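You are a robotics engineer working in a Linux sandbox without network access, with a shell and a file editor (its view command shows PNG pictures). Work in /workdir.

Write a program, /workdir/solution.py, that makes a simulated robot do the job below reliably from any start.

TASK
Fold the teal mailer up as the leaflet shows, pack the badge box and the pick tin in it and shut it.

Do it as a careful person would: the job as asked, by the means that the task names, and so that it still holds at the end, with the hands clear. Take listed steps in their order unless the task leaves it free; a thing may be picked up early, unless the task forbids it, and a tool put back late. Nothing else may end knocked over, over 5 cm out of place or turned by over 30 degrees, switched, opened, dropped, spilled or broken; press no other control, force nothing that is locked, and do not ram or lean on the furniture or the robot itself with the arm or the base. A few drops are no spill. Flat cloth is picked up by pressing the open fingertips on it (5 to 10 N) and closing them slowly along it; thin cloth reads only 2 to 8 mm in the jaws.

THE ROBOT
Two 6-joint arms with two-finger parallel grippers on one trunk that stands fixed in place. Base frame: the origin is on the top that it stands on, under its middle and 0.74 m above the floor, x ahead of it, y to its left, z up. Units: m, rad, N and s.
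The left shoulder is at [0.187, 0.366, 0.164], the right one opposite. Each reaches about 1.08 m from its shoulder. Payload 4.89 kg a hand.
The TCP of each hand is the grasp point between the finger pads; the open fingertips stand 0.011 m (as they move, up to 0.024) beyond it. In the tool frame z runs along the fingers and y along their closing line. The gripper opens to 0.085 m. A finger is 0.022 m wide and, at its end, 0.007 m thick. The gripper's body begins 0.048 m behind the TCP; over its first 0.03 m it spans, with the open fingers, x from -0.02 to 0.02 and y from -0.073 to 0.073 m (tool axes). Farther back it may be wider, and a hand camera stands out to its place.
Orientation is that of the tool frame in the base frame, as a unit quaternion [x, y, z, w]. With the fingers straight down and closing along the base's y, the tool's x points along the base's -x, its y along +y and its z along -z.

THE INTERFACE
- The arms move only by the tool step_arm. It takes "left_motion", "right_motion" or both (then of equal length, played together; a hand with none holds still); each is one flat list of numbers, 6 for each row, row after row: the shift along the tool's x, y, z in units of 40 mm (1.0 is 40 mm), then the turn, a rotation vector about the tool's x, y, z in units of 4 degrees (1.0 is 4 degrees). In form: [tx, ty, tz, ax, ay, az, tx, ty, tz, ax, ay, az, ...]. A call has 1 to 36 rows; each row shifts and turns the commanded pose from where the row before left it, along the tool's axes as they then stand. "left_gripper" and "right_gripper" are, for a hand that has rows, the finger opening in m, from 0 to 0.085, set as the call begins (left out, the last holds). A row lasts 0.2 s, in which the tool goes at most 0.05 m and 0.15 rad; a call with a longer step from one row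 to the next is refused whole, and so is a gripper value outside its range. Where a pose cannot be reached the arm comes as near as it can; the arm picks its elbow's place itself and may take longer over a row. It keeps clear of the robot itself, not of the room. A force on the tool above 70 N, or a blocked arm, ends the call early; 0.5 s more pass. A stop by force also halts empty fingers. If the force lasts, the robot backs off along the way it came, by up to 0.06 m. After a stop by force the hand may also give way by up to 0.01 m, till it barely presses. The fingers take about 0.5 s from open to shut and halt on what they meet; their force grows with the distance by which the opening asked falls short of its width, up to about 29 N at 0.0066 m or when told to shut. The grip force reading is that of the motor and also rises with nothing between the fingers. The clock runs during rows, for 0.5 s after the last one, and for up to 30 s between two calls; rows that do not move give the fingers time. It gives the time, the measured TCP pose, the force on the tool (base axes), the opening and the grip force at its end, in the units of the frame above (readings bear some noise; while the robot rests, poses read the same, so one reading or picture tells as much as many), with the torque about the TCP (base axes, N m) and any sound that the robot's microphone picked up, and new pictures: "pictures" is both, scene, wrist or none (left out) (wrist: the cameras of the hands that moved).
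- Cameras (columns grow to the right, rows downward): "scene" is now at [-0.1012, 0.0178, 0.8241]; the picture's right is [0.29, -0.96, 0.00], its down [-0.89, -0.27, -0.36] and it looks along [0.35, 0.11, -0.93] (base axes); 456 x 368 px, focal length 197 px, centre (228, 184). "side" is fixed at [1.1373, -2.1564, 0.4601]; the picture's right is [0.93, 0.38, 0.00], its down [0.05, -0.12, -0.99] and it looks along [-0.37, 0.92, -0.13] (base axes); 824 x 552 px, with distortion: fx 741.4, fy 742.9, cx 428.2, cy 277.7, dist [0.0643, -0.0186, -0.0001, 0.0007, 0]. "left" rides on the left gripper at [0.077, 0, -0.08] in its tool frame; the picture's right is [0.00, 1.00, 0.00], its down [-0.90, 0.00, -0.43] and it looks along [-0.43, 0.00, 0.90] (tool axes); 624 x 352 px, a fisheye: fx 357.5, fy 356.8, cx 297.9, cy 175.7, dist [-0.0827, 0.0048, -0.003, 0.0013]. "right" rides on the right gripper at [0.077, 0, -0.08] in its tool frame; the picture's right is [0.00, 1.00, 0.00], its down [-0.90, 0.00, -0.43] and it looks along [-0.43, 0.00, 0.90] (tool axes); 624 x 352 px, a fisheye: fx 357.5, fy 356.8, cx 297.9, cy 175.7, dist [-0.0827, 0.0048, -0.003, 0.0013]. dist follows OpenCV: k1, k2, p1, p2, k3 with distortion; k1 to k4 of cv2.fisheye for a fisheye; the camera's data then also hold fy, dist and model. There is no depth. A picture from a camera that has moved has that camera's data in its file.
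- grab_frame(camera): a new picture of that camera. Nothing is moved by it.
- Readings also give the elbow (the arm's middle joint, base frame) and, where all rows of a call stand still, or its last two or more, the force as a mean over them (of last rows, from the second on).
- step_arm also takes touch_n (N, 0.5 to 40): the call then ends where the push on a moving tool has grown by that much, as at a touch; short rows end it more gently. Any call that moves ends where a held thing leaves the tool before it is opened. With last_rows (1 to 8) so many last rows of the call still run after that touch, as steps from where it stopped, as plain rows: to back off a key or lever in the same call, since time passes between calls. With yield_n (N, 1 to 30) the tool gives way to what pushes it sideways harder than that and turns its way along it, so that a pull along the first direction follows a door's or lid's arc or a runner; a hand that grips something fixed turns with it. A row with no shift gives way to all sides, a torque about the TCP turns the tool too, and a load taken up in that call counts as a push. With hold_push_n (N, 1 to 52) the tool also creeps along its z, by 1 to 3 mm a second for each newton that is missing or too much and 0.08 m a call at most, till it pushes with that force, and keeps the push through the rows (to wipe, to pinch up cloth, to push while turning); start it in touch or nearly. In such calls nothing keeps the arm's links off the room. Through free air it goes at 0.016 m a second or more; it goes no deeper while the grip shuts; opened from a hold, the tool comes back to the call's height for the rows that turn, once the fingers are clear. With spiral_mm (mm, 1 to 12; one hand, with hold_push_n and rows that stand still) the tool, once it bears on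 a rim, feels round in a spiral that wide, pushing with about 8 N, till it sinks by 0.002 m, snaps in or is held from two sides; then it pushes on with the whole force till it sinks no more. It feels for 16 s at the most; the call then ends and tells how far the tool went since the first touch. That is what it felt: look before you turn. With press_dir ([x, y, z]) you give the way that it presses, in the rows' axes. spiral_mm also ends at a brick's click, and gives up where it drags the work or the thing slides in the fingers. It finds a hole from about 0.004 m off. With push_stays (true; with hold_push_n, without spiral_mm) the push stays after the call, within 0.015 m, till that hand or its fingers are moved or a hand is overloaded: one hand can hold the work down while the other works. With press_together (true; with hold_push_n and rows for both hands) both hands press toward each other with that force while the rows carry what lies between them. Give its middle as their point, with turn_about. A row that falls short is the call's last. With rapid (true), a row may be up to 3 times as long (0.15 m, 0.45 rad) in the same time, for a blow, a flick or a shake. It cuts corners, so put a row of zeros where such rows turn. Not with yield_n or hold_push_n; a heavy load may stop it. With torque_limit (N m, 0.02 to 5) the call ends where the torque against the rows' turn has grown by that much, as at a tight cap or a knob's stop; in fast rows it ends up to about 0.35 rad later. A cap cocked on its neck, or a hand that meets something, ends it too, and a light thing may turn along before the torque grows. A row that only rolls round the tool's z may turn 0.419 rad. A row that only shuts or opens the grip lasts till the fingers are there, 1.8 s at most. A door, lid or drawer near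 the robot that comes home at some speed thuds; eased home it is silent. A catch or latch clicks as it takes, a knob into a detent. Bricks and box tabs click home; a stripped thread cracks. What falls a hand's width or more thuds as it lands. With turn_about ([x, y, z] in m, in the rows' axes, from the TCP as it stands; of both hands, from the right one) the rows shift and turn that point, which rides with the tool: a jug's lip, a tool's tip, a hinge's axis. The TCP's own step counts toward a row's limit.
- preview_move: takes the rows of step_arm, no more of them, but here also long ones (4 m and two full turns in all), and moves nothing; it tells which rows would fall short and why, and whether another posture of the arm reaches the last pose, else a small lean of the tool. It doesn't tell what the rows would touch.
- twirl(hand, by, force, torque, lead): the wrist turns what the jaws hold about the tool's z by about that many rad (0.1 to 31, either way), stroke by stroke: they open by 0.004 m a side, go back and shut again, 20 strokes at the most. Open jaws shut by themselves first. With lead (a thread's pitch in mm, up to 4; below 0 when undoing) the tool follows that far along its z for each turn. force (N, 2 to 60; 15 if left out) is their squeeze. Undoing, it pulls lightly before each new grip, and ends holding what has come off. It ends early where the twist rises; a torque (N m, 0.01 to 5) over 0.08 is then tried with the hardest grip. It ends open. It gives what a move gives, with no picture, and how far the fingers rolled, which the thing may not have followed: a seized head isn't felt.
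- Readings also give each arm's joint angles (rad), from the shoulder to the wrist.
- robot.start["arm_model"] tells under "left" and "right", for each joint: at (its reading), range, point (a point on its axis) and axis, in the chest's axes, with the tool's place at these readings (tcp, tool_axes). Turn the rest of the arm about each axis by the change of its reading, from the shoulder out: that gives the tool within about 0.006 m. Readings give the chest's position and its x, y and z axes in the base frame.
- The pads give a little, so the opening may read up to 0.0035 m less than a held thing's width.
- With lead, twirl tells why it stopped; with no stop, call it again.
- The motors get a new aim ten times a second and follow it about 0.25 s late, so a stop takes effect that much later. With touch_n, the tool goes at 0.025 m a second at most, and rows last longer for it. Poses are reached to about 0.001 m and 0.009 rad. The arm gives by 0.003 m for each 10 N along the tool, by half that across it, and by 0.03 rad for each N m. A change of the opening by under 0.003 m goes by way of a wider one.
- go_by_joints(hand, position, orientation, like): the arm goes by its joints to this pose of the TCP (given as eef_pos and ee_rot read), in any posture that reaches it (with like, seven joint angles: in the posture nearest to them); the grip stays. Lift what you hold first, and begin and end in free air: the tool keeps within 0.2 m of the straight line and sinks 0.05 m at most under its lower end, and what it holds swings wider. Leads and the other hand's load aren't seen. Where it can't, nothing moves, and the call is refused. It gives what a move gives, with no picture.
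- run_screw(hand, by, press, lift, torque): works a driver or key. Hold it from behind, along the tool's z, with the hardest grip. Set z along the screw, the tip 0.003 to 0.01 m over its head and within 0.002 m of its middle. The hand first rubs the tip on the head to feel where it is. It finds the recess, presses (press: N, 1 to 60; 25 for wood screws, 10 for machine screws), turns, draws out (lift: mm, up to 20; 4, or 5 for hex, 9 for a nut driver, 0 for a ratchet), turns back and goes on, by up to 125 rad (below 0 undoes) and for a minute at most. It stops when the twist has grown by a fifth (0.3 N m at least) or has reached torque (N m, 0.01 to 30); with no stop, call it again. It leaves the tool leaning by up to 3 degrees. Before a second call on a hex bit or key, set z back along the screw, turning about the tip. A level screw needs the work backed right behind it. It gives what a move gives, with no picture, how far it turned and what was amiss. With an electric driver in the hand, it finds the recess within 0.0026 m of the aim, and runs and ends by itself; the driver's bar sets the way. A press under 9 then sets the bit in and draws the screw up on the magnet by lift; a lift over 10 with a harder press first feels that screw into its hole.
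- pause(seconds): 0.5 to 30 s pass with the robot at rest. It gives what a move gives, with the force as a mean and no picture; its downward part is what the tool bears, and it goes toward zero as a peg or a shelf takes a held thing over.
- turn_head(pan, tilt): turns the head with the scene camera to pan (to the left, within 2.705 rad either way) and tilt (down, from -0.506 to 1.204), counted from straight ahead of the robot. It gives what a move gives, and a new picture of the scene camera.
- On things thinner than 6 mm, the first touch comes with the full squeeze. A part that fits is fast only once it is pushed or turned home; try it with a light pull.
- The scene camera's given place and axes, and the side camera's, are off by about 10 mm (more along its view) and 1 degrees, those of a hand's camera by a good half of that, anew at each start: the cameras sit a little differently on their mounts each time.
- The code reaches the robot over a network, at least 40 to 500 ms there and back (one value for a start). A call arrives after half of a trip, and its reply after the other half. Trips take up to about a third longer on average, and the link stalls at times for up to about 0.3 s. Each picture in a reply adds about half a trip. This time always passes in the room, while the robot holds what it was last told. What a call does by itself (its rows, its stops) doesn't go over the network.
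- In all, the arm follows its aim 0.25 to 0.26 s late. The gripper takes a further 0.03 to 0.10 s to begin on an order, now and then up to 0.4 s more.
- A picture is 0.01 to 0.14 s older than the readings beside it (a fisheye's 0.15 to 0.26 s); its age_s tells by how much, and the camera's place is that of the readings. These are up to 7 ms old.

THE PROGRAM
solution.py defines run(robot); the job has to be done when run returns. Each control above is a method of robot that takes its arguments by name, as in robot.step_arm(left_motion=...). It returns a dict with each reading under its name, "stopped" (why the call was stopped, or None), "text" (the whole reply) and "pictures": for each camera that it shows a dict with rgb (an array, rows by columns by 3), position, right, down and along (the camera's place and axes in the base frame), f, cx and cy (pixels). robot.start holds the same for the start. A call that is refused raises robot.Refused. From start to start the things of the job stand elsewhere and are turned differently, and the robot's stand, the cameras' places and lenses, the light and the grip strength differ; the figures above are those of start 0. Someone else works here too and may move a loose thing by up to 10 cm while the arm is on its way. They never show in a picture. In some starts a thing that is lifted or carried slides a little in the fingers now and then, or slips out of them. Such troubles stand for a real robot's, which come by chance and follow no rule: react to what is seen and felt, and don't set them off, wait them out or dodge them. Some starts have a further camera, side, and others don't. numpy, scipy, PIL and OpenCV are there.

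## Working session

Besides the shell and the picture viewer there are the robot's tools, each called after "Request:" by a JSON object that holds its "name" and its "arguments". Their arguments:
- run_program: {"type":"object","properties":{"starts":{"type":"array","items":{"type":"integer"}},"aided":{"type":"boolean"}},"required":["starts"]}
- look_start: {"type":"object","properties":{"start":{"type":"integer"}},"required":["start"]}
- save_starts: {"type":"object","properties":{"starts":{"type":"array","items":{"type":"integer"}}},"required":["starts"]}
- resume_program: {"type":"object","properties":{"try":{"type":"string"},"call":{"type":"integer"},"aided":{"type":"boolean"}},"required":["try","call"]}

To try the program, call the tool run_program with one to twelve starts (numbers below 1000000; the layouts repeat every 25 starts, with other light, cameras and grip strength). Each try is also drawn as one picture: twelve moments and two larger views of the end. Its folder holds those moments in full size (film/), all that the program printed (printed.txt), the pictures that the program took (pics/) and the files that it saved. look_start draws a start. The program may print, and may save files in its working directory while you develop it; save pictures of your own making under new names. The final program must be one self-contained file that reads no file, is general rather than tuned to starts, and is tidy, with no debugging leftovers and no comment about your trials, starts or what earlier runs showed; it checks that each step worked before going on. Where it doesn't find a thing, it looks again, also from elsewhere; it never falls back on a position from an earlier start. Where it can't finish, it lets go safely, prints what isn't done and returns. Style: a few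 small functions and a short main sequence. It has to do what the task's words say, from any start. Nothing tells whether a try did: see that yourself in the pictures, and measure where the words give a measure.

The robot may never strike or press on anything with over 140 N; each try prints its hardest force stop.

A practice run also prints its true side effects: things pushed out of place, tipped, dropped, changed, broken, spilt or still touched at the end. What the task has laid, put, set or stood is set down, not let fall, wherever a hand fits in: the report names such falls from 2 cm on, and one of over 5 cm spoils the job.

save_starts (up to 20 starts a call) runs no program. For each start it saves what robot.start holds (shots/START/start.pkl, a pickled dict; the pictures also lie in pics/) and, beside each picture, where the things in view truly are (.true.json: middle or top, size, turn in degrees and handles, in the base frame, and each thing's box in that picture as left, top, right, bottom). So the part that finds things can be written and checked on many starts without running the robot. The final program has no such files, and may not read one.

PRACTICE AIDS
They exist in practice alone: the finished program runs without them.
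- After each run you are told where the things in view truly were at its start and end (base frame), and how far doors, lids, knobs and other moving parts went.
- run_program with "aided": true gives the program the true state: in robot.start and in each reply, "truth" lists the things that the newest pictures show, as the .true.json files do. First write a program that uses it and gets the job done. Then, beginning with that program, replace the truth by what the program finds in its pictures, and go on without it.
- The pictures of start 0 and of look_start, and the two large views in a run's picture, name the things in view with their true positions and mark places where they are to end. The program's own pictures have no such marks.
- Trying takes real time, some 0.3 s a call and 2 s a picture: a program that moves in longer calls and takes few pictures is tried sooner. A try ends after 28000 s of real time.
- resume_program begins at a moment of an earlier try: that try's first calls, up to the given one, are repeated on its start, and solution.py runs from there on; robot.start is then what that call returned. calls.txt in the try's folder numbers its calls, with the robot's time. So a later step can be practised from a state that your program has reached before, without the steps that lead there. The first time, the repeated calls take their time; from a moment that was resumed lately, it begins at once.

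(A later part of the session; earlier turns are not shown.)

```bash
cd /workdir && cat job.py
```

```text
OWN_LINKS = [i for i in range(len(LINK_RADII)) if i not in (7, 8, 12)]
SURVEY = [((0.58, 0.25), 180), ((0.22, 0.12), 30), ((0.22, 0.45), 0), ((0.50, 0.55), 120), ((0.05, 0.20), -20)]
TRIES = {"slide": 14, "pack": 10}


class Lookout(Rig):
    """The robot, and what its hand cameras have shown of the mailer and of the things around it."""

    def __init__(self, robot):
        super().__init__(robot)
        self.fix, self.table, self.shape, self.items = np.zeros(12), None, None, {}

    def obstacles(self, but=None):
        """Points on the mailer and on everything else, but for one item."""
        clutter = self.table.clutter({name: frame for name, frame in self.items.items() if name != but})
        return np.vstack([clutter, self.shape.frame.point(surface(self.shape.angles))])

    def view(self, hand):
        links = np.vstack([self.links(hand)[OWN_LINKS], self.links(opposite(hand)), POST])
        radii, fix = np.r_[LINK_RADII[OWN_LINKS], LINK_RADII, POST_RADII], self.fix.reshape(2, 6)[HANDS.index(hand)]
        return View(self.robot.grab_frame(camera=hand)["pictures"][hand], fix, links, radii)

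    def views(self, hands=HANDS):
        self.pause(0.5)
        return [self.view(hand) for hand in hands]

    def vantage(self, hand, others, target, azimuth, lean, distance):
        """The clear viewpoint nearest to a wanted one: how far off it is, its pose, and the arm's links there."""
        arm, offs = self.arms[hand], np.array(list(itertools.product(range(-180, 180, 15), (0, -15, 15, -30), (0, 0.09))))
        poses = [viewpoint(target, azimuth + a, lean + b, distance + c) for a, b, c in offs]
        q = np.nan_to_num(arm.joints(*map(np.array, zip(*poses))))
        cost = abs(offs) @ [1, 1.2, 200] + 25 * q[:, 0] + 5e3 * np.maximum(0.028 - self.room(hand, q, OPEN, others), 0)
        return cost.min(), poses[cost.argmin()], capsules(arm, q[cost.argmin()], OPEN)

    def watch(self, *wishes):
        """Pictures by both hands, from as near to two wanted viewpoints as they can get."""
        def choice(first, second, one, two):
            cost, pose, links = self.vantage(first, self.drawn_up(second), *one)
            more, other, _ = self.vantage(second, links, *two)
            return cost + more, {first: (pose, OPEN), second: (other, OPEN)}

        choices = [choice(*hands, *order) for hands in (HANDS, HANDS[::-1]) for order in (wishes, wishes[::-1])]
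        for _, goals in sorted(choices, key=lambda choice: choice[0]):
            with suppress(Stuck):
                self.arrange(goals)
                break
        return self.views()

    def watch_from(self, azimuths, target, lean, distance):
        self.things = self.obstacles()
        return self.watch(*((target, azimuth, lean, distance) for azimuth in azimuths))

    def glance(self, hand):
        """Pictures all round a raised wrist, taken without swinging the shoulder into what is not yet seen."""
        arm, views = self.arms[hand], []
        q = arm.joints(*self.aim[hand])
        for wrist, roll in ((65, np.degrees(q[5])), (50, np.copysign(145, q[5])), (50, -np.copysign(145, q[5]))):
            goal = np.r_[q[0], np.radians([0, 65, wrist, 90, roll])]
            if self.travel(hand, np.linspace(q, goal, 120), posed(arm, goal), OPEN):
                raise Stuck(f"the {hand} arm cannot be raised")
            q, views = goal, views + self.views([hand])
        return views

    def survey(self):
        """Find the table, the leaflet, the flat blank and the items."""
        seen = {hand: self.glance(hand) for hand in HANDS}
        tall, above = Table(*seen.values()).tall, GRID[::5, ::5].reshape(-1, 3) + 0.27 * UP
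        away = np.all([np.hypot(*(above - arm.base).T[:2]) > 0.34 for arm in self.arms.values()], 0)
        self.things = np.vstack([tall, above[away]])
        self.fence(tall)
        for number, ((x, y), azimuth) in enumerate(SURVEY):
            views = self.watch(*((np.array([x, side * y, 0]), side * azimuth, -3, 0.62) for side in (1, -1)))
            seen = {hand: seen[hand] + [view] for hand, view in zip(HANDS, views)}
            if number and self.take_stock(seen):
                return
        raise Stuck("the mailer and the two items were not all found")

    def take_stock(self, seen):
        self.table, views = Table(*seen.values()), sum(seen.values(), [])
        guess = Frame(*self.table.tealest[:2], 0), dict.fromkeys(CREASES, 0)
        self.shape = Shape(*guess).sought(views, np.arange(-0.12, 0.121, 0.015), np.arange(0, 360, 8)).refined(views)
        for name in ITEMS:
            places = (item_in(view, name, self.table, np.array([0.3, 0, 0]), 0.8) for view in views[::-1])
            place = next(filter(None, places), None)
            self.items |= {name: place} if place else {}
        self.table.forget(self.items.values())
        self.fence(self.table.tall)
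        return len(self.items) == len(ITEMS) and sum(self.shape.matches(view, 8)[3].sum() for view in views) > 300

    def calibrate(self):
        """Learn how the cameras sit on the hands, from the flat blank seen from all sides."""
        for _ in range(3):
            views = []
            for azimuth, lean, distance in ((45, -10, 0.45), (135, 15, 0.33), (90, -10, 0.33), (0, 15, 0.45)):
                target = self.shape.frame.point((0, 50, 0)) + 0.08 * heading(X, azimuth + np.copysign(75, lean), Y)
                views += self.watch_from((azimuth, azimuth + 180), target, lean, distance)
            self.shape = self.shape.sought(views[-2:], np.arange(-0.12, 0.121, 0.012), np.arange(-40, 41, 5))
            self.shape = self.shape.refined(views).refined(views, fix=self.fix)
            if all(self.shape.shows_in([view], 0.8) for view in views):
                return
        raise Stuck("the blank could not be measured")

    def look(self, expected=None, changed=()):
        """Measure how the mailer lies and is folded, given how it should by now and which creases were worked."""
        guesses, views, seen = [self.shape] + [expected] * bool(expected), [], False
        self.shape = guesses[-1]
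        for lean, turn, distance in ((26, 0, 0.45), (12, 50, 0.48), (26, -50, 0.42)):
            frame, angles = self.shape.frame, self.shape.angles
            target = frame.point((surface(angles).mean(0) + surface(angles, changed or PANELS).mean(0)) / 2)
            views = views * seen + self.watch_from(frame.yaw + turn - np.array([133, 47]), target, lean, distance)
            seen = self.measure(views, guesses, changed)
            if seen and all(self.shape.evidence(views, name) > 4 for name in changed[:1] if name != "back"):
                break
        if not seen:
            raise Stuck("the mailer could not be measured")
        self.items |= {name: place for name, last in self.items.items() for view in views
                       if (place := item_in(view, name, self.table, last.origin, 0.18))}

    def measure(self, views, guesses, changed):
        for moved in (False, True):
            if moved:
                guesses = [guess.sought(views, np.arange(-0.132, 0.133, 0.012), np.arange(-40, 41, 5)) for guess in guesses]
            shape = max((guess.fitted(views, changed) for guess in guesses), key=lambda shape: shape.score(views))
            if shape.shows_in(views, 0.7):
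                self.shape = shape
                return True
        return False

    def search(self, name, centre):
        """Where an item lies near a point, looked for from straight above; or None."""
        for azimuth, distance, radius in ((90, 0.42, 0.2), (0, 0.55, 0.35), (45, 0.65, 0.7)):
            for view in self.watch_from((azimuth, azimuth + 180), centre * [1, 1, 0], -15, distance):
                place = item_in(view, name, self.table, centre, radius)
                if place:
                    return place
        return None


class Job(Lookout):
    """Folds, packs and shuts the mailer, step by step from what the cameras show."""

    def __init__(self, robot):
        super().__init__(robot)
        self.done, self.packed, self.tabs, self.setbacks = [], [], {1: 0, -1: 0}, 0

    def play(self, hand, stroke, frame):
        how, way = dict(stroke.how), stroke.way(frame)
        settle, feel, dwell, carry, relative = (how.pop(key, False) for key in ("settle", "feel", "dwell", "carry", "relative"))
        if relative:
            self.aim[hand] = way[0]
        if "press_dir" in how:
            how["press_dir"] = (how["press_dir"] @ stroke.poses[0][1]).tolist()
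        for _ in range(4):
            why = self.follow(hand, way, stroke.gap, **how)
            if carry or "held thing" not in (why or ""):
                break
            way = way[np.argmin([np.linalg.norm(p - self.aim[hand][0]) for p, _ in way]):]
        if feel is not None and feel != bool(why):
            raise Stuck(f"the {hand} hand stopped: {why}" if why else f"the {hand} hand felt nothing")
        if relative and np.linalg.norm(self.pose(hand)[0] - way[-1][0]) > 0.015:
            raise Stuck(f"the {hand} hand slid off the card")
        if settle:
            self.settle(hand)
        if dwell:
            self.pause(dwell)

    def hover(self, goals):
        self.arrange(goals)
        for hand in goals:
            self.settle(hand)

    def steady(self, views):
        return self.shape.stays_in(views)

    def perform(self, move):
        """Carry out a move on the mailer, with the other hand holding it down or waiting aside."""
        frame, self.things = self.shape.frame, self.obstacles()
        _, hand, plan, pose = move.cast(self.arms, frame, self.table.clutter(self.items))
        other, hold = opposite(hand), move.holds and hold_strokes(*pose)
        self.hover({hand: plan[0].start(frame), other: hold[0].start(frame) if hold else (pose, self.gap[other])})
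        if not self.steady(self.views([hand, other] if hold else [hand])):
            raise Stuck("the mailer has been moved")
        for stroke in hold or ():
            self.play(other, stroke, frame)
        for stroke in plan:
            self.play(hand, stroke, frame)
        if hold:
            self.follow(other, hold[0].way(frame)[:1], step=0.03)
            self.aim[other] = self.pose(other)

    def recover(self, why):
        """Set down what is carried, let go and lift both hands clear."""
        print("Breaking off:", why)
        if self.laden and self.holds(self.laden):
            p, R = self.aim[self.laden]
            self.follow(self.laden, [(p * [1, 1, 0] + 0.018 * UP, R)], touch_n=5)
        self.laden = None
        for hand in sorted(HANDS, key=lambda hand: np.linalg.norm(self.force(hand)) > 30):
            self.aim[hand] = p, R = self.pose(hand)
            if self.last[hand + "_finger_gap"] > self.gap[hand] + 0.0012:
                self.wait(hand, 3, min(self.last[hand + "_finger_gap"] + 0.016, OPEN))
            if p[2] < 0.3:
                self.follow(hand, [(p + UP * np.clip(0.16 - p[2], 0.03, 0.09), R)], step=0.015)

    def reach_for(self, name, move, hand):
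        """Hover over an item until it lies where the hand expects it. Returns the strokes that pick it up."""
        for _ in range(4):
            place, self.things = self.items[name], self.obstacles(name)
            plan = move.cast(self.arms, place, self.things, [hand])[2]
            if plan is None:
                break
            self.hover({hand: plan[0].start(place)})
            seen = item_in(*self.views([hand]), name, self.table, place.origin, 0.1) or self.search(name, place.origin)
            if seen is None:
                break
            self.items[name] = Frame(*seen.origin[:2], place.yaw + (seen.yaw - place.yaw + 90) % 180 - 90)
            if np.linalg.norm(self.aim[hand][0] - plan[0].start(self.items[name])[0][0]) < 0.02:
                return plan
        raise Stuck(f"the {name} is not where the hand can pick it up")

    def holds(self, hand):
        return 0.002 < self.last[hand + "_finger_gap"] - self.gap[hand] < 0.013

    def carry(self, name, hand, pick, put, goal):
        """Pick an item up and set it down at a goal."""
        for stroke in self.reach_for(name, pick, hand):
            self.laden = hand if "carry" in stroke.how else None
            self.play(hand, stroke, self.items[name])
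        plan = put.cast(self.arms, goal, self.table.tall, [hand])[2]
        if self.holds(hand):
            self.hover({hand: plan[0].start(goal)})
        if not self.holds(hand):
            raise Stuck(f"the {name} has slipped out of the fingers")
        for stroke in plan:
            self.play(hand, stroke, goal)
        self.laden = None

    def pack(self, planner):
        """Take the next item toward the box, and see where it then lies."""
        name, floor = min(self.items), 3 + sum(ITEMS[name][2] for name in self.packed)
        hand, pick, put, goal = planner.transfer(name, floor, self.random)
        try:
            self.carry(name, hand, pick, put, goal)
            place = item_in(*self.views([hand]), name, self.table, goal.origin, 0.1, floor * (goal is planner.frame))
        except Stuck as why:
            place = self.recover(why)
        self.items[name] = place or self.search(name, self.aim[hand][0])
        if self.items[name] is None:
            del self.items[name]
            raise Stuck(f"the {name} cannot be found")
        self.look()
        if (abs(self.shape.frame.local(self.items[name].origin)[:2]) < [50, 32]).all():
            self.packed.append(name)
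            del self.items[name]

    def work(self, move, goal, gives):
        """Carry out a move that should take the mailer to a goal or fold it, and see what came of it."""
        clicks = self.clicks
        try:
            self.perform(move)
            self.setbacks = 0
        except Stuck as why:
            self.recover(why)
            self.setbacks += 1
        for side in (1, -1):
            if "top" + mark(side) in gives:
                looked_square = sum(self.shape.angles[name + mark(side)] for name in WALL) > 255
                self.tabs[side] += self.clicks - clicks + (looked_square and not self.setbacks)
                if self.tabs[side] < 2:
                    gives = {name + mark(side): angle for name, angle in zip(WALL, (86, 41, 66))}
        angles = self.shape.angles | gives
        self.look(Shape(goal, angles), [name for name in gives if name in loose(angles) and gives[name] > 15])

    def advance(self):
        """Do the next step, or slide the mailer to where it can be done. Returns which it was."""
        frame = self.shape.frame
        planner = Planner(self.arms, self.table, self.items, frame, self.shape.angles)
        step, (move, _) = next(iter(planner.prospects(frame, 0.0015).items()), ("slide", (None, 0)))
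        if step == "slide" or self.setbacks % 3 == 2:
            step = "slide"
            self.work(*planner.relocation(self.random), {})
        elif step == "pack":
            self.pack(planner)
        else:
            self.work(move, frame, RECIPES[step][1])
        return step

    def run(self):
        try:
            self.survey()
            self.calibrate()
            while pending(self.shape.angles, self.items):
                if self.done and self.done.count(self.done[-1]) >= TRIES.get(self.done[-1], 6):
                    raise Stuck(f"the step '{self.done[-1]}' does not succeed")
                self.done.append(self.advance())
            print("The mailer is folded, packed and shut.")
        except (Stuck, self.robot.Refused) as why:
            self.recover(why)
            print("Not done:", ", ".join(pending(self.shape.angles, self.items)) if self.shape else "all", "and what follows.")
```

```bash
cd /workdir && cat model.py moves.py
```

```text
def mirrored(half):
    return half + [(-x, y) for x, y in reversed(half)]


def arc(x, y, radius, first, last):
    return [(x + radius * np.cos(a), y + radius * np.sin(a)) for a in np.radians(np.linspace(first, last, 5))]


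def blank():
    """The flat mailer in mm. For each panel: its parent, a point of its crease, its direction, its outline."""
    panels = {
        "base": (None, None, None, mirrored([(83, -52.5), (83, 52.5)])),
        "front": ("base", (0, -52.5), (0, -1), mirrored(arc(0, -111, 11, 90, 0) + [(80.5, -111), (80.5, -52.5)])),
        "back": ("base", (0, 52.5), (0, 1), mirrored([(80.5, 52.5), (80.5, 111.5)])),
        "lid": ("back", (0, 111.5), (0, 1), mirrored([(72.5, 111.5), (72.5, 213.5)])),
        "tuck": ("lid", (0, 213.5), (0, 1), mirrored([(67.5, 213.5)] + arc(47.5, 246, 20, 0, 90))),
    }
    ear = [(79.5, 55.5), (124, 55.5), (128, 59.5), (128, 92.5), (103, 107), (79.5, 108.5)]
    tab = [(206.5, 17.5), (209.5, 19), (209.5, 36), (206.5, 37.5), (206.5, 46.5)]
    sides = {
        "front ear": ("front", 79.5, [(x, -y) for x, y in ear]),
        "back ear": ("back", 79.5, ear),
        "wing": ("lid", 72.4, [(72.4, 114), (84.4, 116.5), (99.4, 126.5), (112.4, 141.5), (122, 157.5),
                               (122, 189.5), (72.4, 205.5)]),
        "outer": ("base", 83, [(83, -53.5), (142.5, -53.5), (142.5, 53.5), (83, 53.5)]),
        "top": ("outer", 142.5, [(142.5, -53.5), (149, -53.5), (149, 53.5), (142.5, 53.5)]),
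        "inner": ("top", 149, [(149, -50)] + [(x, -y) for x, y in tab[::-1]] + tab + [(149, 50)]),
    }
    for side, mark in ((1, "+"), (-1, "-")):
        for name, (parent, x, outline) in sides.items():
            parent += mark if parent in sides else ""
            panels[name + mark] = (parent, (side * x, 0), (side, 0), [(side * a, b) for a, b in outline])
    return panels


PANELS = blank()
CREASES = [name for name in PANELS if name != "base"]


def turned(axis, degrees):
    return cv2.Rodrigues(np.multiply(axis, np.radians(degrees)))[0]


def placed(angles):
    """For each panel, the rotation and shift that take its flat mid-plane to its folded place (mm)."""
    out = {"base": (np.eye(3), 1.5 * UP)}
    for name in CREASES:
        parent, point, (dx, dy), _ = PANELS[name]
        R, t = out[parent]
        fold, point = turned((dy, -dx, 0), angles.get(name, 0.0)), np.array([*point, 0.0])
        out[name] = R @ fold, t + R @ (point - fold @ point)
    return out


class Frame:
    """Where something lies on the table; its own points are in mm."""

    def __init__(self, x, y, yaw):
        self.origin, self.yaw = np.array([x, y, 0.0]), yaw
        self.R = turned(UP, yaw)

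    def point(self, p):
        return self.origin + np.asarray(p, float) @ self.R.T / 1000

    def local(self, p):
        return (p - self.origin) @ self.R * 1000


def surface(angles, names=PANELS):
    """Points spread over panels of the folded mailer (mm)."""
    points, places = [], placed(angles)
    for name in names:
        R, t = places[name]
        outline = np.array(PANELS[name][3], np.float32)
        low, high = outline.min(0), outline.max(0)
        grid = itertools.product(*(np.linspace(a, b, int((b - a) / 22) + 2) for a, b in zip(low, high)))
        flat = [p for p in grid if cv2.pointPolygonTest(outline, p, True) > -4]
        points.append(np.array(flat) @ R[:, :2].T + t)
    return np.vstack(points)
X, Y = np.eye(3)[:2]
WALL = ("outer", "top", "inner")
HOVER = 40


class Stroke:
    """Poses of the fingertips' middle in the mailer's frame (mm), their opening, and how to go there."""

    def __init__(self, poses, gap=0, **how):
        self.poses, self.gap, self.how = [(np.asarray(p, float), R) for p, R in poses], gap / 1000, how
        p, R = (np.array(v) for v in zip(*self.poses))
        self.tcp = p / 1000 - R[:, :, 2] * reach(self.gap), R

    def way(self, frame):
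        p, R = self.tcp
        return list(zip(frame.point(p * 1000), frame.R @ R))

    def start(self, frame):
        return self.way(frame)[0], self.gap


def attitude(camera, lean=(0, 0, 0)):
    """Tool axes: fingers down with the camera toward a direction, then the wrist leaned by a vector of degrees."""
    return turned(np.cross(UP, lean), 1) @ np.column_stack([camera, np.cross(camera, UP), -UP])


def heading(u, degrees, v=UP):
    return u * np.cos(np.radians(degrees)) + v * np.sin(np.radians(degrees))


def on(panel, angles, flat):
    """Where a point of the flat blank comes to lie."""
    R, t = placed(angles)[panel]
    return R @ flat + t


def mark(side):
    return "+" if side > 0 else "-"


class Finger:
    """The shut fingers at work on a flap: out points to its free edge, tilt leans them along its crease."""

    def __init__(self, out, camera, tilt=0):
        self.out, self.upright = out, attitude(camera, np.cross(UP, out) * tilt)
        self.half = np.abs(out @ self.upright[:, :2]) @ [11, 6.5]
        self.rise = np.abs(self.upright[2, :2]) @ [11, 6.5]

    def at(self, point, lean=0.0, gap=0.0):
        """The pose that has the leading edge of the fingertips at a point, but not below the table."""
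        turn = turned(np.cross(UP, self.out), lean)
        point = np.maximum(point, [-999, -999, 2 * self.half * np.sin(np.radians(lean)) + 0.2])
        return point + turn @ ((self.half + gap / 2) * self.out + self.rise * UP), turn @ self.upright

    def behind(self, edge, slope, lean, depth=17):
        """The pose that bears on a flap from behind, given its free edge and its slope."""
        return self.at(edge - depth * heading(self.out, max(slope, 90 - lean)), lean)

    def meet(self, edge):
        """Feel for the cut edge of a flat flap and press on it."""
        pose = lambda out, z: (self.at(edge + out * self.out)[0] + z * UP, self.upright)
        return [Stroke([pose(6, z) for z in (70, 12, 3)], step=0.03, settle=True),
                Stroke([pose(6, 0.6)], step=0.003, settle=True),
                Stroke([pose(5.5, -0.7), pose(4.5, -0.7)], step=0.003),
                Stroke([pose(-5, -0.7)], step=0.0007, touch_n=3, feel=True),
                self.pressing([self.at(edge)] * 5)]

    def pressing(self, poses):
        return Stroke(poses, hold_push_n=16, press_dir=-self.out, relative=True)

    def pry(self, edge, rise):
        """Lift a flat flap by its cut edge until it stays off the table."""
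        out = self.out
        return self.meet(edge(0)) + [
            self.pressing([self.at(edge(a) + heading(out, a + 90)) for a in range(0, rise + 1, 3)]),
            Stroke([self.at(edge(rise) + 12 * heading(out, rise)), self.at(edge(0) + 12 * out + 35 * UP)], step=0.02)]

    def scoop(self, edge, lean):
        """Come down beside a lifted edge."""
        return Stroke([self.at(edge * [1, 1, 0] + d * self.out + z * UP, lean) for d, z in ((16, 40), (8, 3))],
                      step=0.02, settle=True)


def ramp(value, *corners):
    return float(np.interp(value, corners[::2], corners[1::2]))


def hold_strokes(p, R):
    """Hold the mailer down with the shut fingertips at a point."""
    return [Stroke([(p - HOVER * R[:, 2], R), (p - 14 * R[:, 2], R), (p + 4 * UP, R)], step=0.03, settle=True),
            Stroke([(p + 4 * UP, R)] * 5, hold_push_n=42, push_stays=True, press_dir=-UP)]


def flatten(finger, pose):
    """Bear on a wall that is folded over, so that its crease takes a set."""
    return Stroke([pose] * 6, hold_push_n=12, press_dir=unit(-0.6 * finger.out - UP), push_stays=True, dwell=8)


def flap_strokes(panel, x, camera, tilt, flat):
    """Pry up the front wall or the tuck, get behind it and fold it over."""
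    out, tip, peak = (-Y, -111, 140) if panel == "front" else (Y, 266, 100)
    finger = Finger(out, camera, tilt)
    edge = lambda a: on(panel, {panel: a}, [x, tip, -1.5])
    lean = lambda a: ramp(a, 25, 1, 85, 22, 130, 22, 160, 5) if panel == "front" else 1
    behind = lambda a: finger.behind(edge(a), a, lean(a), ramp(a, 12, 11, 40, 17, 80, 17, 120, 8))
    return finger.pry(edge, 48) * flat + [
        finger.scoop(edge(0), 1),
        Stroke([behind(a) for a in np.arange(12, 71, 8)], touch_n=18),
        Stroke([behind(a) for a in np.linspace(80, peak, 7)]),
        *[flatten(finger, behind(peak))] * (panel == "front"),
        Stroke([behind(a) for a in np.linspace(peak - 15, peak / 2, 5)]
               + [finger.at(edge(peak / 2) + 15 * out + 30 * UP, lean(peak / 2))], step=0.02, settle=True)]


def back_strokes(facing, tilt, flat):
    """Pinch the raised tuck, by it lift the lid and the back wall like a page, then fold them over from behind."""
    finger = Finger(Y, facing * X, tilt)
    beside = lambda y, z: ((0, y, z + finger.rise), finger.upright)

    def grip(back, along=0):
        root = on("lid", {"back": back, "lid": ramp(back, 0, 0, 8, 10)}, [0, 213.5, 0])
        return root + UP * (3 + finger.rise + along), finger.upright

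    def behind(back, y=248, away=0):
        panel = "tuck" if y > 213.5 else "lid" if y > 111.5 else "back"
        return finger.at(on(panel, {"back": back, "lid": 6, "tuck": 12}, [0, y, -1.5]) + away)

    over = [behind(a) for a in range(30, 121, 10)] + [behind(124, 210), behind(130, 160), behind(136, 106)]
    return [Stroke([beside(232, z) for z in (85, 20, 8)], 56, step=0.03, settle=True),
            Stroke([beside(232, 8), beside(221, 4.5)], 38, touch_n=20),
            Stroke([beside(221, 4.5), beside(213.5, 4.5)], 20, touch_n=20),
            Stroke([grip(0)] * 3, 0),
            Stroke([grip(a) for a in (*range(0, 101, 5), 100, 100, 100, 85, 70, 55)], 0),
            Stroke([grip(55), grip(55), grip(55, 75)], 40, step=0.03)] * flat + [
            Stroke([behind(30, away=110 * UP + 20 * Y), behind(30, away=20 * Y)] + over, step=0.03),
            flatten(finger, over[-1]),
            Stroke(over[:2:-1] + [behind(60, away=50 * UP)], step=0.03, settle=True)]


def sweep_strokes(root, side, inward, first, peak, camera, outward, forward, dwell=0):
    """Sweep an ear or a wing round its upright crease with the shut fingers."""
    def pose(a, height=0):
        lean = side * X * ramp(a, 45, outward, 110, outward / 3) + inward * ramp(a, 20, 0, 90, forward * 0.8, 170, forward)
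        R, push = attitude(camera, lean), heading(side * X, a + 90, inward)
        half = 11 * abs(push @ R[:, 0]) + 7.5 * abs(push @ R[:, 1]) + 1.5
        return root + 37 * heading(side * X, a, inward) - half * push - height * R[:, 2], R

    return [Stroke([pose(first - 38, 70), pose(first - 38)], touch_n=15),
            Stroke([pose(a) for a in np.linspace(first - 38, peak, 19)] + [pose(peak)] * 2, step=0.012, dwell=dwell),
            Stroke([pose(a) for a in np.linspace(peak, 75, 5)] + [pose(75, 70)], step=0.02)]


def square_strokes(side, facing, angles):
    """Nudge the back wall, by the top of the tuck, and the front wall upright."""
    R, F = attitude(facing * side * X), attitude(facing * side * X, -20 * Y)
    top = lambda back, z=0: (on("tuck", angles | {"back": back}, [side * 45, 246, 0]) + 8 * Y + z * UP, R)
    front = lambda y, z: ((side * 60, y, z), F)
    return [Stroke([top(58, 65), top(58), top(75), top(95), top(95), top(75), top(75, 55)], step=0.02),
            Stroke([((side * 60, -90, 250), F), front(-95, 90), front(-92, 45), front(-74, 45)], step=0.03),
            Stroke([front(-62, 45)], step=0.003),
            Stroke([front(-85, 45), front(-90, 95)], step=0.02)]


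def wall_strokes(side, facing, flat):
    """Pry up a side wall, raise it, and crease its top over with the shut fingers."""
    out, creases = side * X, [name + mark(side) for name in WALL]
    finger = Finger(out, facing * out, -8 * side)
    spot = lambda x, *a: on(creases[2 * (x > 149)], dict(zip(creases, a)), [side * x, 0, -1.5])
    behind = lambda lean, *a: finger.behind(spot(206.5, *a), sum(a), lean)
    toe = lambda x, z, lean=0: finger.at(x * out + z * UP, lean)
    return finger.pry(lambda a: spot(206.5, 0, min(15, a / 2), max(a - 15, a / 2)), 57) * flat + [
        finger.scoop(spot(206.5), 1),
        Stroke([behind(1, 0, 0, 17), behind(1, 1, 5, 26), behind(10, 5, 8, 32), behind(25, 10, 8, 32)], touch_n=18),
        Stroke([finger.at(spot(147, a), ramp(a, 40, 36, 88, 22)) for a in np.linspace(20, 88, 12)], step=0.015),
        Stroke([toe(76, 77, 20), toe(66, 79, 12), toe(64, 75, 4), toe(66, 68)], touch_n=25),
        Stroke([toe(65, 61), toe(62, 54)], step=0.002),
        Stroke([toe(59, 53)], step=0.001, dwell=4),
        Stroke([toe(60, 66), toe(95, 130, 10)], step=0.02)]


def lock_strokes(side, facing):
    """Catch the creased side wall between the fingers, squeeze its tabs over their slots and press them home."""
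    out = side * X

    def fork(x, z, gap, lean=0, y=36, tilt=47):
        """The pose that has the outer fingertip at x, z."""
        finger = Finger(out, facing * Y, -side * tilt)
        return finger.at(x * out + y * Y + z * UP - (gap + 6.5) * heading(out, -lean), lean, gap)

    wide = lambda x, z, gap=85: fork(x, z, gap, 34, 10, 20)
    return [Stroke([wide(165, 120), wide(150, 28)], 85, step=0.03),
            Stroke([wide(125, 30), wide(102, 42), wide(85, 46)], 85, step=0.01),
            *[Stroke([wide(85, 46, gap)] * 2, gap) for gap in (66, 48)],
            Stroke([fork(85, 46, 48, 15, 20, 30), fork(85, 42, 48), fork(85, 34, 48)], 48, touch_n=20),
            *[Stroke([fork(85, z, gap)] * 2, gap) for z, gap in ((29, 37), (26, 27), (24, 19), (24, 12))],
            Stroke([fork(85, 24, 10)] * 2, 7),
            Stroke([fork(85, 24, 10)] * 14, 7, hold_push_n=35, press_dir=-UP, relative=True),
            Stroke([fork(85, z, 10) for z in (22, 22, 85)], 26, step=0.02)]


def bend_strokes(angles, x, facing, peak):
    """Pinch the tuck on the upright lid and turn it forward about its crease."""
    root = on("lid", angles | {"lid": 0}, [x, 213.5, 0])
    pose = lambda a, d=22: (root + d * heading(UP, a, -Y), attitude(facing * X, -a * Y))
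    return [Stroke([pose(0, 85), pose(0)], 70, step=0.03),
            Stroke([pose(0)] * 3, 0),
            Stroke([pose(a) for a in np.linspace(0, peak, 16)], 0, dwell=5),
            Stroke([pose(a) for a in np.linspace(peak, 55, 7)], 0),
            Stroke([pose(55), pose(55), pose(55, 75)], 40, step=0.03)]


def shut_strokes(angles, facing):
    """Straddle the tuck and the lid, lead the tuck in behind the front wall and press the lid down."""
    outside = lambda lid, tuck, y: on("tuck" if y > 213.5 else "lid", angles | {"lid": lid, "tuck": tuck}, [0, y, -1.5])

    def pose(tip, gap, lean=0):
        """The pose that has the front fingertip at a point, or for a gap below zero the back one."""
        return tip + gap / 2 * heading(Y, lean), attitude(facing * X, -lean * Y)

    def fork(lid, lean, gap=34, tuck=112):
        rise = np.radians(180 - angles["back"] - lid + lean)
        depth = gap / (1 / np.tan(rise) + 1 / np.tan(np.radians(tuck) - rise))
        return pose(outside(lid, 0, 215.7 - depth / np.sin(rise)), -gap, lean)

    lid, tuck = angles["lid"], angles["tuck"]
    above = lambda z: pose(outside(lid, tuck, 245) + z * UP, 50)
    down = [pose(outside(*a, 245), 50) for a in np.linspace((lid, tuck), (8, 105), 6)]
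    back = lambda lid, gap, lean=0: pose(outside(lid, 0, 185), -gap, lean)
    last = 160 - angles["back"]
    return [Stroke([above(55), above(12)] + down, 50, step=0.008),
            Stroke([fork(a, ramp(a, 36, 0, last, 32)) for a in np.linspace(9, last, 14)], 34, step=0.008, touch_n=15),
            Stroke([back(last, 34, a) for a in (25, 12, 0)], 34),
            Stroke([back(last + 4, 64), back(last + 8, 64)], 64),
            Stroke([back(last + 30, 64)], 64, touch_n=12, feel=None, dwell=10),
            Stroke([back(last + 10, 64), (back(last, 64)[0] + 50 * UP, back(last, 64)[1])], 64, step=0.015)]


def key_poses(plan):
    """Enough TCP poses and openings of some strokes to tell whether an arm can make them."""
    p, R, gap = (np.concatenate(v) for v in zip(*((*s.tcp, [s.gap] * len(s.poses)) for s in plan)))
    keep = [0]
        if np.linalg.norm(p[i] - p[keep[-1]]) + 0.15 * np.abs(R[i] - R[keep[-1]]).max() > 0.025 or i == len(p) - 1:
            keep.append(i)
    return p[keep], R[keep], gap[keep]


class Move:
    """One piece of work: ways for one hand to do it, and spots where the other may hold the mailer down."""

    def __init__(self, plans, spots=(), angles=None, later=(), margin=0.004):
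        raised = lambda shapes: np.array([p for shape in shapes for p in surface(shape) if p[2] > 8]).reshape(-1, 3)
        self.plans, self.holds = plans, None
        self.keys = [key_poses(plan) for plan in plans]
        self.standing, self.swept = raised([angles or {}]), raised([(angles or {}) | a for a in ({}, *later)])
        if spots:
            leans = [0 * X] + [heading(X, a, Y) * by for by in (12, 21, 33) for a in range(0, 360, 45)]
            if spots[0][2] > 3:
                leans = [X * np.sign(spots[0][0]) * a + Y * b for a in (0, 12) for b in (0, -17, -33, 17)]
            axes = [attitude(heading(X, a, Y), lean) for lean in leans for a in range(0, 360, 45)]
            holds = Stroke([(spot + UP * (abs(R[2, :2]) @ [11, 6.5]), R) for R in axes for spot in spots])
            card = self.swept[self.swept[:, 2] > spots[0][2] + 5]
            room = clear_of(hand_capsules(*holds.tcp, 0), LINK_RADII[8:], card / 1000)
            self.holds = Stroke([pose for pose, r in zip(holds.poses, room) if r > min(margin, room.max() - 0.002)])

    def cast(self, arms, frame, clutter, hands=HANDS, enough=0.02):
        """The roomiest choice for a place of the mailer: room, working hand, its strokes, the other hand's pose."""
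        def postures(arm, q, gap, card):
            links = capsules(arm, q, gap)
            room = np.minimum(freedom(arm, q, links), clear_of(links[:, 2:], LINK_RADII[2:], clutter))
            room = np.minimum(room, clear_of(links[:, 3:8], LINK_RADII[3:8], frame.point(card[card[:, 2] > 70])))
            return links, np.minimum(room, (links[..., 2].min(-1) - LINK_RADII)[:, BULKY].min(-1))

        joints = lambda arm, p, R: arm.joints(frame.point(p * 1000), frame.R @ R)
        within = lambda arm, q: ((q > arm.range[:, 0] + 0.04) & (q < arm.range[:, 1] - 0.04)).all(-1)
        best, holders = (0.0, None, None, None), {}
        for (plan, (p, R, gap)), hand in itertools.product(zip(self.plans, self.keys), hands):
            q, other = joints(arms[hand], p, R), arms[opposite(hand)]
            if best[0] >= enough or not within(arms[hand], q).all() or np.abs(np.diff(q, axis=0)).max() > np.pi:
                continue
            links, room = postures(arms[hand], q, gap, self.standing)
            if room.min() <= best[0]:
                continue
            if self.holds is None:
                free, pose = idle(other, links)
                best = max(best, (min(free, room.min()), hand, plan, pose), key=lambda choice: choice[0])
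                continue
            if hand not in holders:
                q = joints(other, *self.holds.tcp)
                fit = np.flatnonzero(within(other, q))
                holders[hand] = (fit, *postures(other, q[fit], 0, self.swept)) if len(fit) else (fit,) * 3
            fit, others, free = holders[hand]
            free = np.minimum(free, room.min())
            for pose in np.concatenate([links[i::4] for i in range(4)]):
                fit, others, free = (v[free > best[0]] for v in (fit, others, free))
                if len(fit):
                    free = np.minimum(free, berth(pose, others))
            if len(fit):
                at, axes = (v[fit] for v in self.holds.tcp)
                above = capsules(other, joints(other, at - HOVER * axes[..., 2] / 1000, axes), 0)
                free = np.nan_to_num(np.min([free, berth(links[0], above), berth(links[-1], above)], 0))
            if free.max(initial=0) > best[0]:
                best = (free.max(), hand, plan, self.holds.poses[fit[free.argmax()]])
        return best


def tuck_move(angles):
    styles = itertools.product((Y, -Y), (0, 15, -15))
    return Move([flap_strokes("tuck", 0, *style, angles["tuck"] < 10) for style in styles], [(0, 125, 3), (0, 150, 3)], angles, [{"tuck": 100}])


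def back_move(angles):
    styles = itertools.product((1, -1), (0, 15, -15))
    later = [{"back": a, "lid": 6} for a in range(60, 152, 7)]
    return Move([back_strokes(*style, angles["back"] < 28) for style in styles], [(137, -20, 3), (-137, -20, 3)], angles, later, 0.013)


def front_move(angles, side):
    styles = itertools.product((Y, -Y), (0, -15 * side))
    later = [{"front": a} for a in range(73, 150, 18)]
    return Move([flap_strokes("front", side * 66, *style, angles["front"] < 10) for style in styles], [(side * 105, 25, 3), (side * 120, 20, 3)], angles, later)


def locked(angles, side):
    """Whether a side wall is locked; its creases are then taken as exactly square."""
    return all(angles[name + mark(side)] == 90 for name in WALL)


def square(side):
    """The creases that a locked side wall holds, at their angles."""
    return {name + mark(side): 90 for name in (*WALL, "front ear", "back ear")}


def loose(angles):
    return [name for name in CREASES if not any(name in square(side) for side in (1, -1) if locked(angles, side))]


def unsure(angles, changed=()):
    """The creases whose angles have to be measured: those that have been folded and that nothing holds."""
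    held = ["front"] * (locked(angles, 1) and locked(angles, -1))
    folded = [name for name in CREASES if angles[name.partition(" ear")[0]] > 15]
    return [name for name in loose(angles) if name not in held and name in (*changed, *folded, "tuck")]


def on_wall(side, x=78):
    return [(side * x, y, 62) for y in (-5, -15)]


def ear_move(angles, wall, side):
    lean, cameras = ((42, 36), (-30, 0, 45)) if wall == "back" else ((10, 8), (-45, 0, 45, 90))
    inward, first = -np.array([*PANELS[wall][2], 0.0]), angles.get(f"{wall} ear{mark(side)}", 0)
    root = on(wall, angles, side * 79.5 * X - inward * 72)
    plans = [sweep_strokes(root, side, inward, first, 165, heading(side * X, a, -Y), *lean) for a in cameras]
    return Move(plans, [(-side * x, y, 3) for x in (25, 50) for y in (-15, 5)], angles)


def wall_move(angles, side):
    outer, top, inner = (angles[name + mark(side)] for name in WALL)
    second, creased, flat = locked(angles, -side), outer > 60 and top + inner > 70, outer + top + inner < 14
    plans = [(square_strokes(side, facing, angles) * (not second) + wall_strokes(side, facing, flat)) * (not creased)
             + lock_strokes(side, 1) for facing in (1, -1)]
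    spots = on_wall(-side) if second else [(-side * x, y, 3) for x in (25, 35, 45) for y in (-5, 5)]
    return Move(plans, spots, angles, [{"back": 97, "front": 97}], 0.004 * second)


def wing_move(angles, side):
    root, first = on("lid", angles, [side * 72.4, 170, 0]), angles.get("wing" + mark(side), 0)
    plans = [sweep_strokes(root, side, -Y, first, 176, heading(side * X, a, -Y), 12, 30, 8) for a in (-30, 0, 45)]
    return Move(plans, on_wall(-side), angles)


def press_move(angles):
    """Press a lid down whose tuck is already in the box."""
    top = lambda z, camera: ((0, -25, z), attitude(camera))
    return Move([[Stroke([top(150, camera), top(105, camera)], step=0.03),
                  Stroke([top(50, camera)], touch_n=12, feel=None, dwell=10),
                  Stroke([top(120, camera)], step=0.015)] for camera in (X, -X, Y, -Y)])


def bend_move(angles, side):
    plans = [bend_strokes(angles, -side * 20, -side, peak) for peak in (100, 85, 70)]
    return Move(plans, on_wall(side), angles)


def shut_move(angles, side):
    return Move([shut_strokes(angles, -side)], on_wall(side, 86), angles, [{"lid": a, "tuck": 105} for a in range(10, 91, 10)])


def grip_height(tilt):
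    return max(9, 3 + 11 * abs(np.sin(np.radians(tilt))))


def pick_move(width, tilt, along=X):
    """Grip an item by the two faces that run along a direction of its frame, the wrist leaning that way by tilt."""
    def strokes(camera):
        grip, low, wide = lambda z: (z * UP, attitude(camera, tilt * camera)), grip_height(tilt), min(width + 22, 85)
        return [Stroke([grip(105)], wide),
                Stroke([grip(35)], wide, step=0.03, settle=True),
                Stroke([grip(low)], wide, touch_n=10),
                Stroke([grip(low)] * 2, width + 8),
                Stroke([grip(low)] * 2, width - 8),
                Stroke([grip(20), grip(90)], width - 8, step=0.02, carry=True)]

    return Move([strokes(along), strokes(-along)])


def place_move(angles, width, tilt, floor):
    """Lower the item in the hand onto what lies at the height of floor: in the box, or at a frame's origin."""
    def strokes(camera):
        pose = lambda z: (-ramp(z, 80, 7, 130, 25) * Y * (floor > 0) + z * UP, attitude(camera, tilt * camera))
        down = max(floor + grip_height(tilt), 19 * (floor > 0))
        return [Stroke([pose(130), pose(80)], width - 8, step=0.03, settle=True, carry=True),
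                Stroke([pose(down + 15), pose(down - 1)], width - 8, touch_n=5, feel=None),
                Stroke([pose(down)] * 2, width + 5),
                Stroke([pose(down + 17), pose(130)], width + 5, step=0.02)]

    return Move([strokes(X), strokes(-X)], (), angles)


def carried(frame, path, pose):
    """A pose that rides with the mailer along a path, in the frame that the mailer has now."""
    return [(frame.local(place.point(pose[0])), frame.R.T @ place.R @ pose[1]) for place in path]


def slide_move(frame, path):
    """Pinch the flat blank between two of its slots and slide it along a path."""
    plans = []
    for side, lean, facing in itertools.product((1, -1), repeat=3):
        R = attitude(facing * X, 30 * lean * X)
        grip = lambda z: (np.array([side * 76.8 + 0.9 * lean, 0, z]) - 11 * lean * facing * R[:, 0], R)
        way = carried(frame, path, grip(1))
        plans.append([Stroke([grip(60), grip(14), grip(6)], 48, step=0.03, settle=True),
                      Stroke([grip(1)], 48, step=0.003),
                      Stroke([grip(1)] * 3, 28),
                      Stroke(way, 28, step=0.02, turn=0.09, carry=True),
                      Stroke(way[-1:] * 2 + carried(frame, path[-1:], grip(60)), 42, step=0.03)])
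    return Move(plans)


def shift_move(frame, path, angles):
    """Pinch a finished side wall, or else the front wall, and slide the box along a path."""
    spots = [(np.array([side * 79.7, -15, 42]), Y) for side in (1, -1) if locked(angles, side)]
    spots = spots or [(on("front", angles, [side * 28, -95, 0]), X) for side in (1, -1)]
    plans = []
    for (spot, along), facing in itertools.product(spots, (1, -1)):
        grip = lambda z: (spot + z * UP, attitude(facing * along))
        way = carried(frame, path, grip(0))
        plans.append([Stroke([grip(70), grip(0)], 36, step=0.03),
                      Stroke([grip(0)] * 3, 0),
                      Stroke(way, 0, step=0.02, turn=0.09, carry=True),
                      Stroke(way[-1:] * 2 + carried(frame, path[-1:], grip(70)), 30, step=0.03)])
    return Move(plans)


def between(a, b, turn):
    """Places on the way from one place of the mailer to another, turning by so many degrees."""
    return [Frame(*(a.origin + t * (b.origin - a.origin))[:2], a.yaw + t * turn) for t in np.linspace(0, 1, 17)]
```

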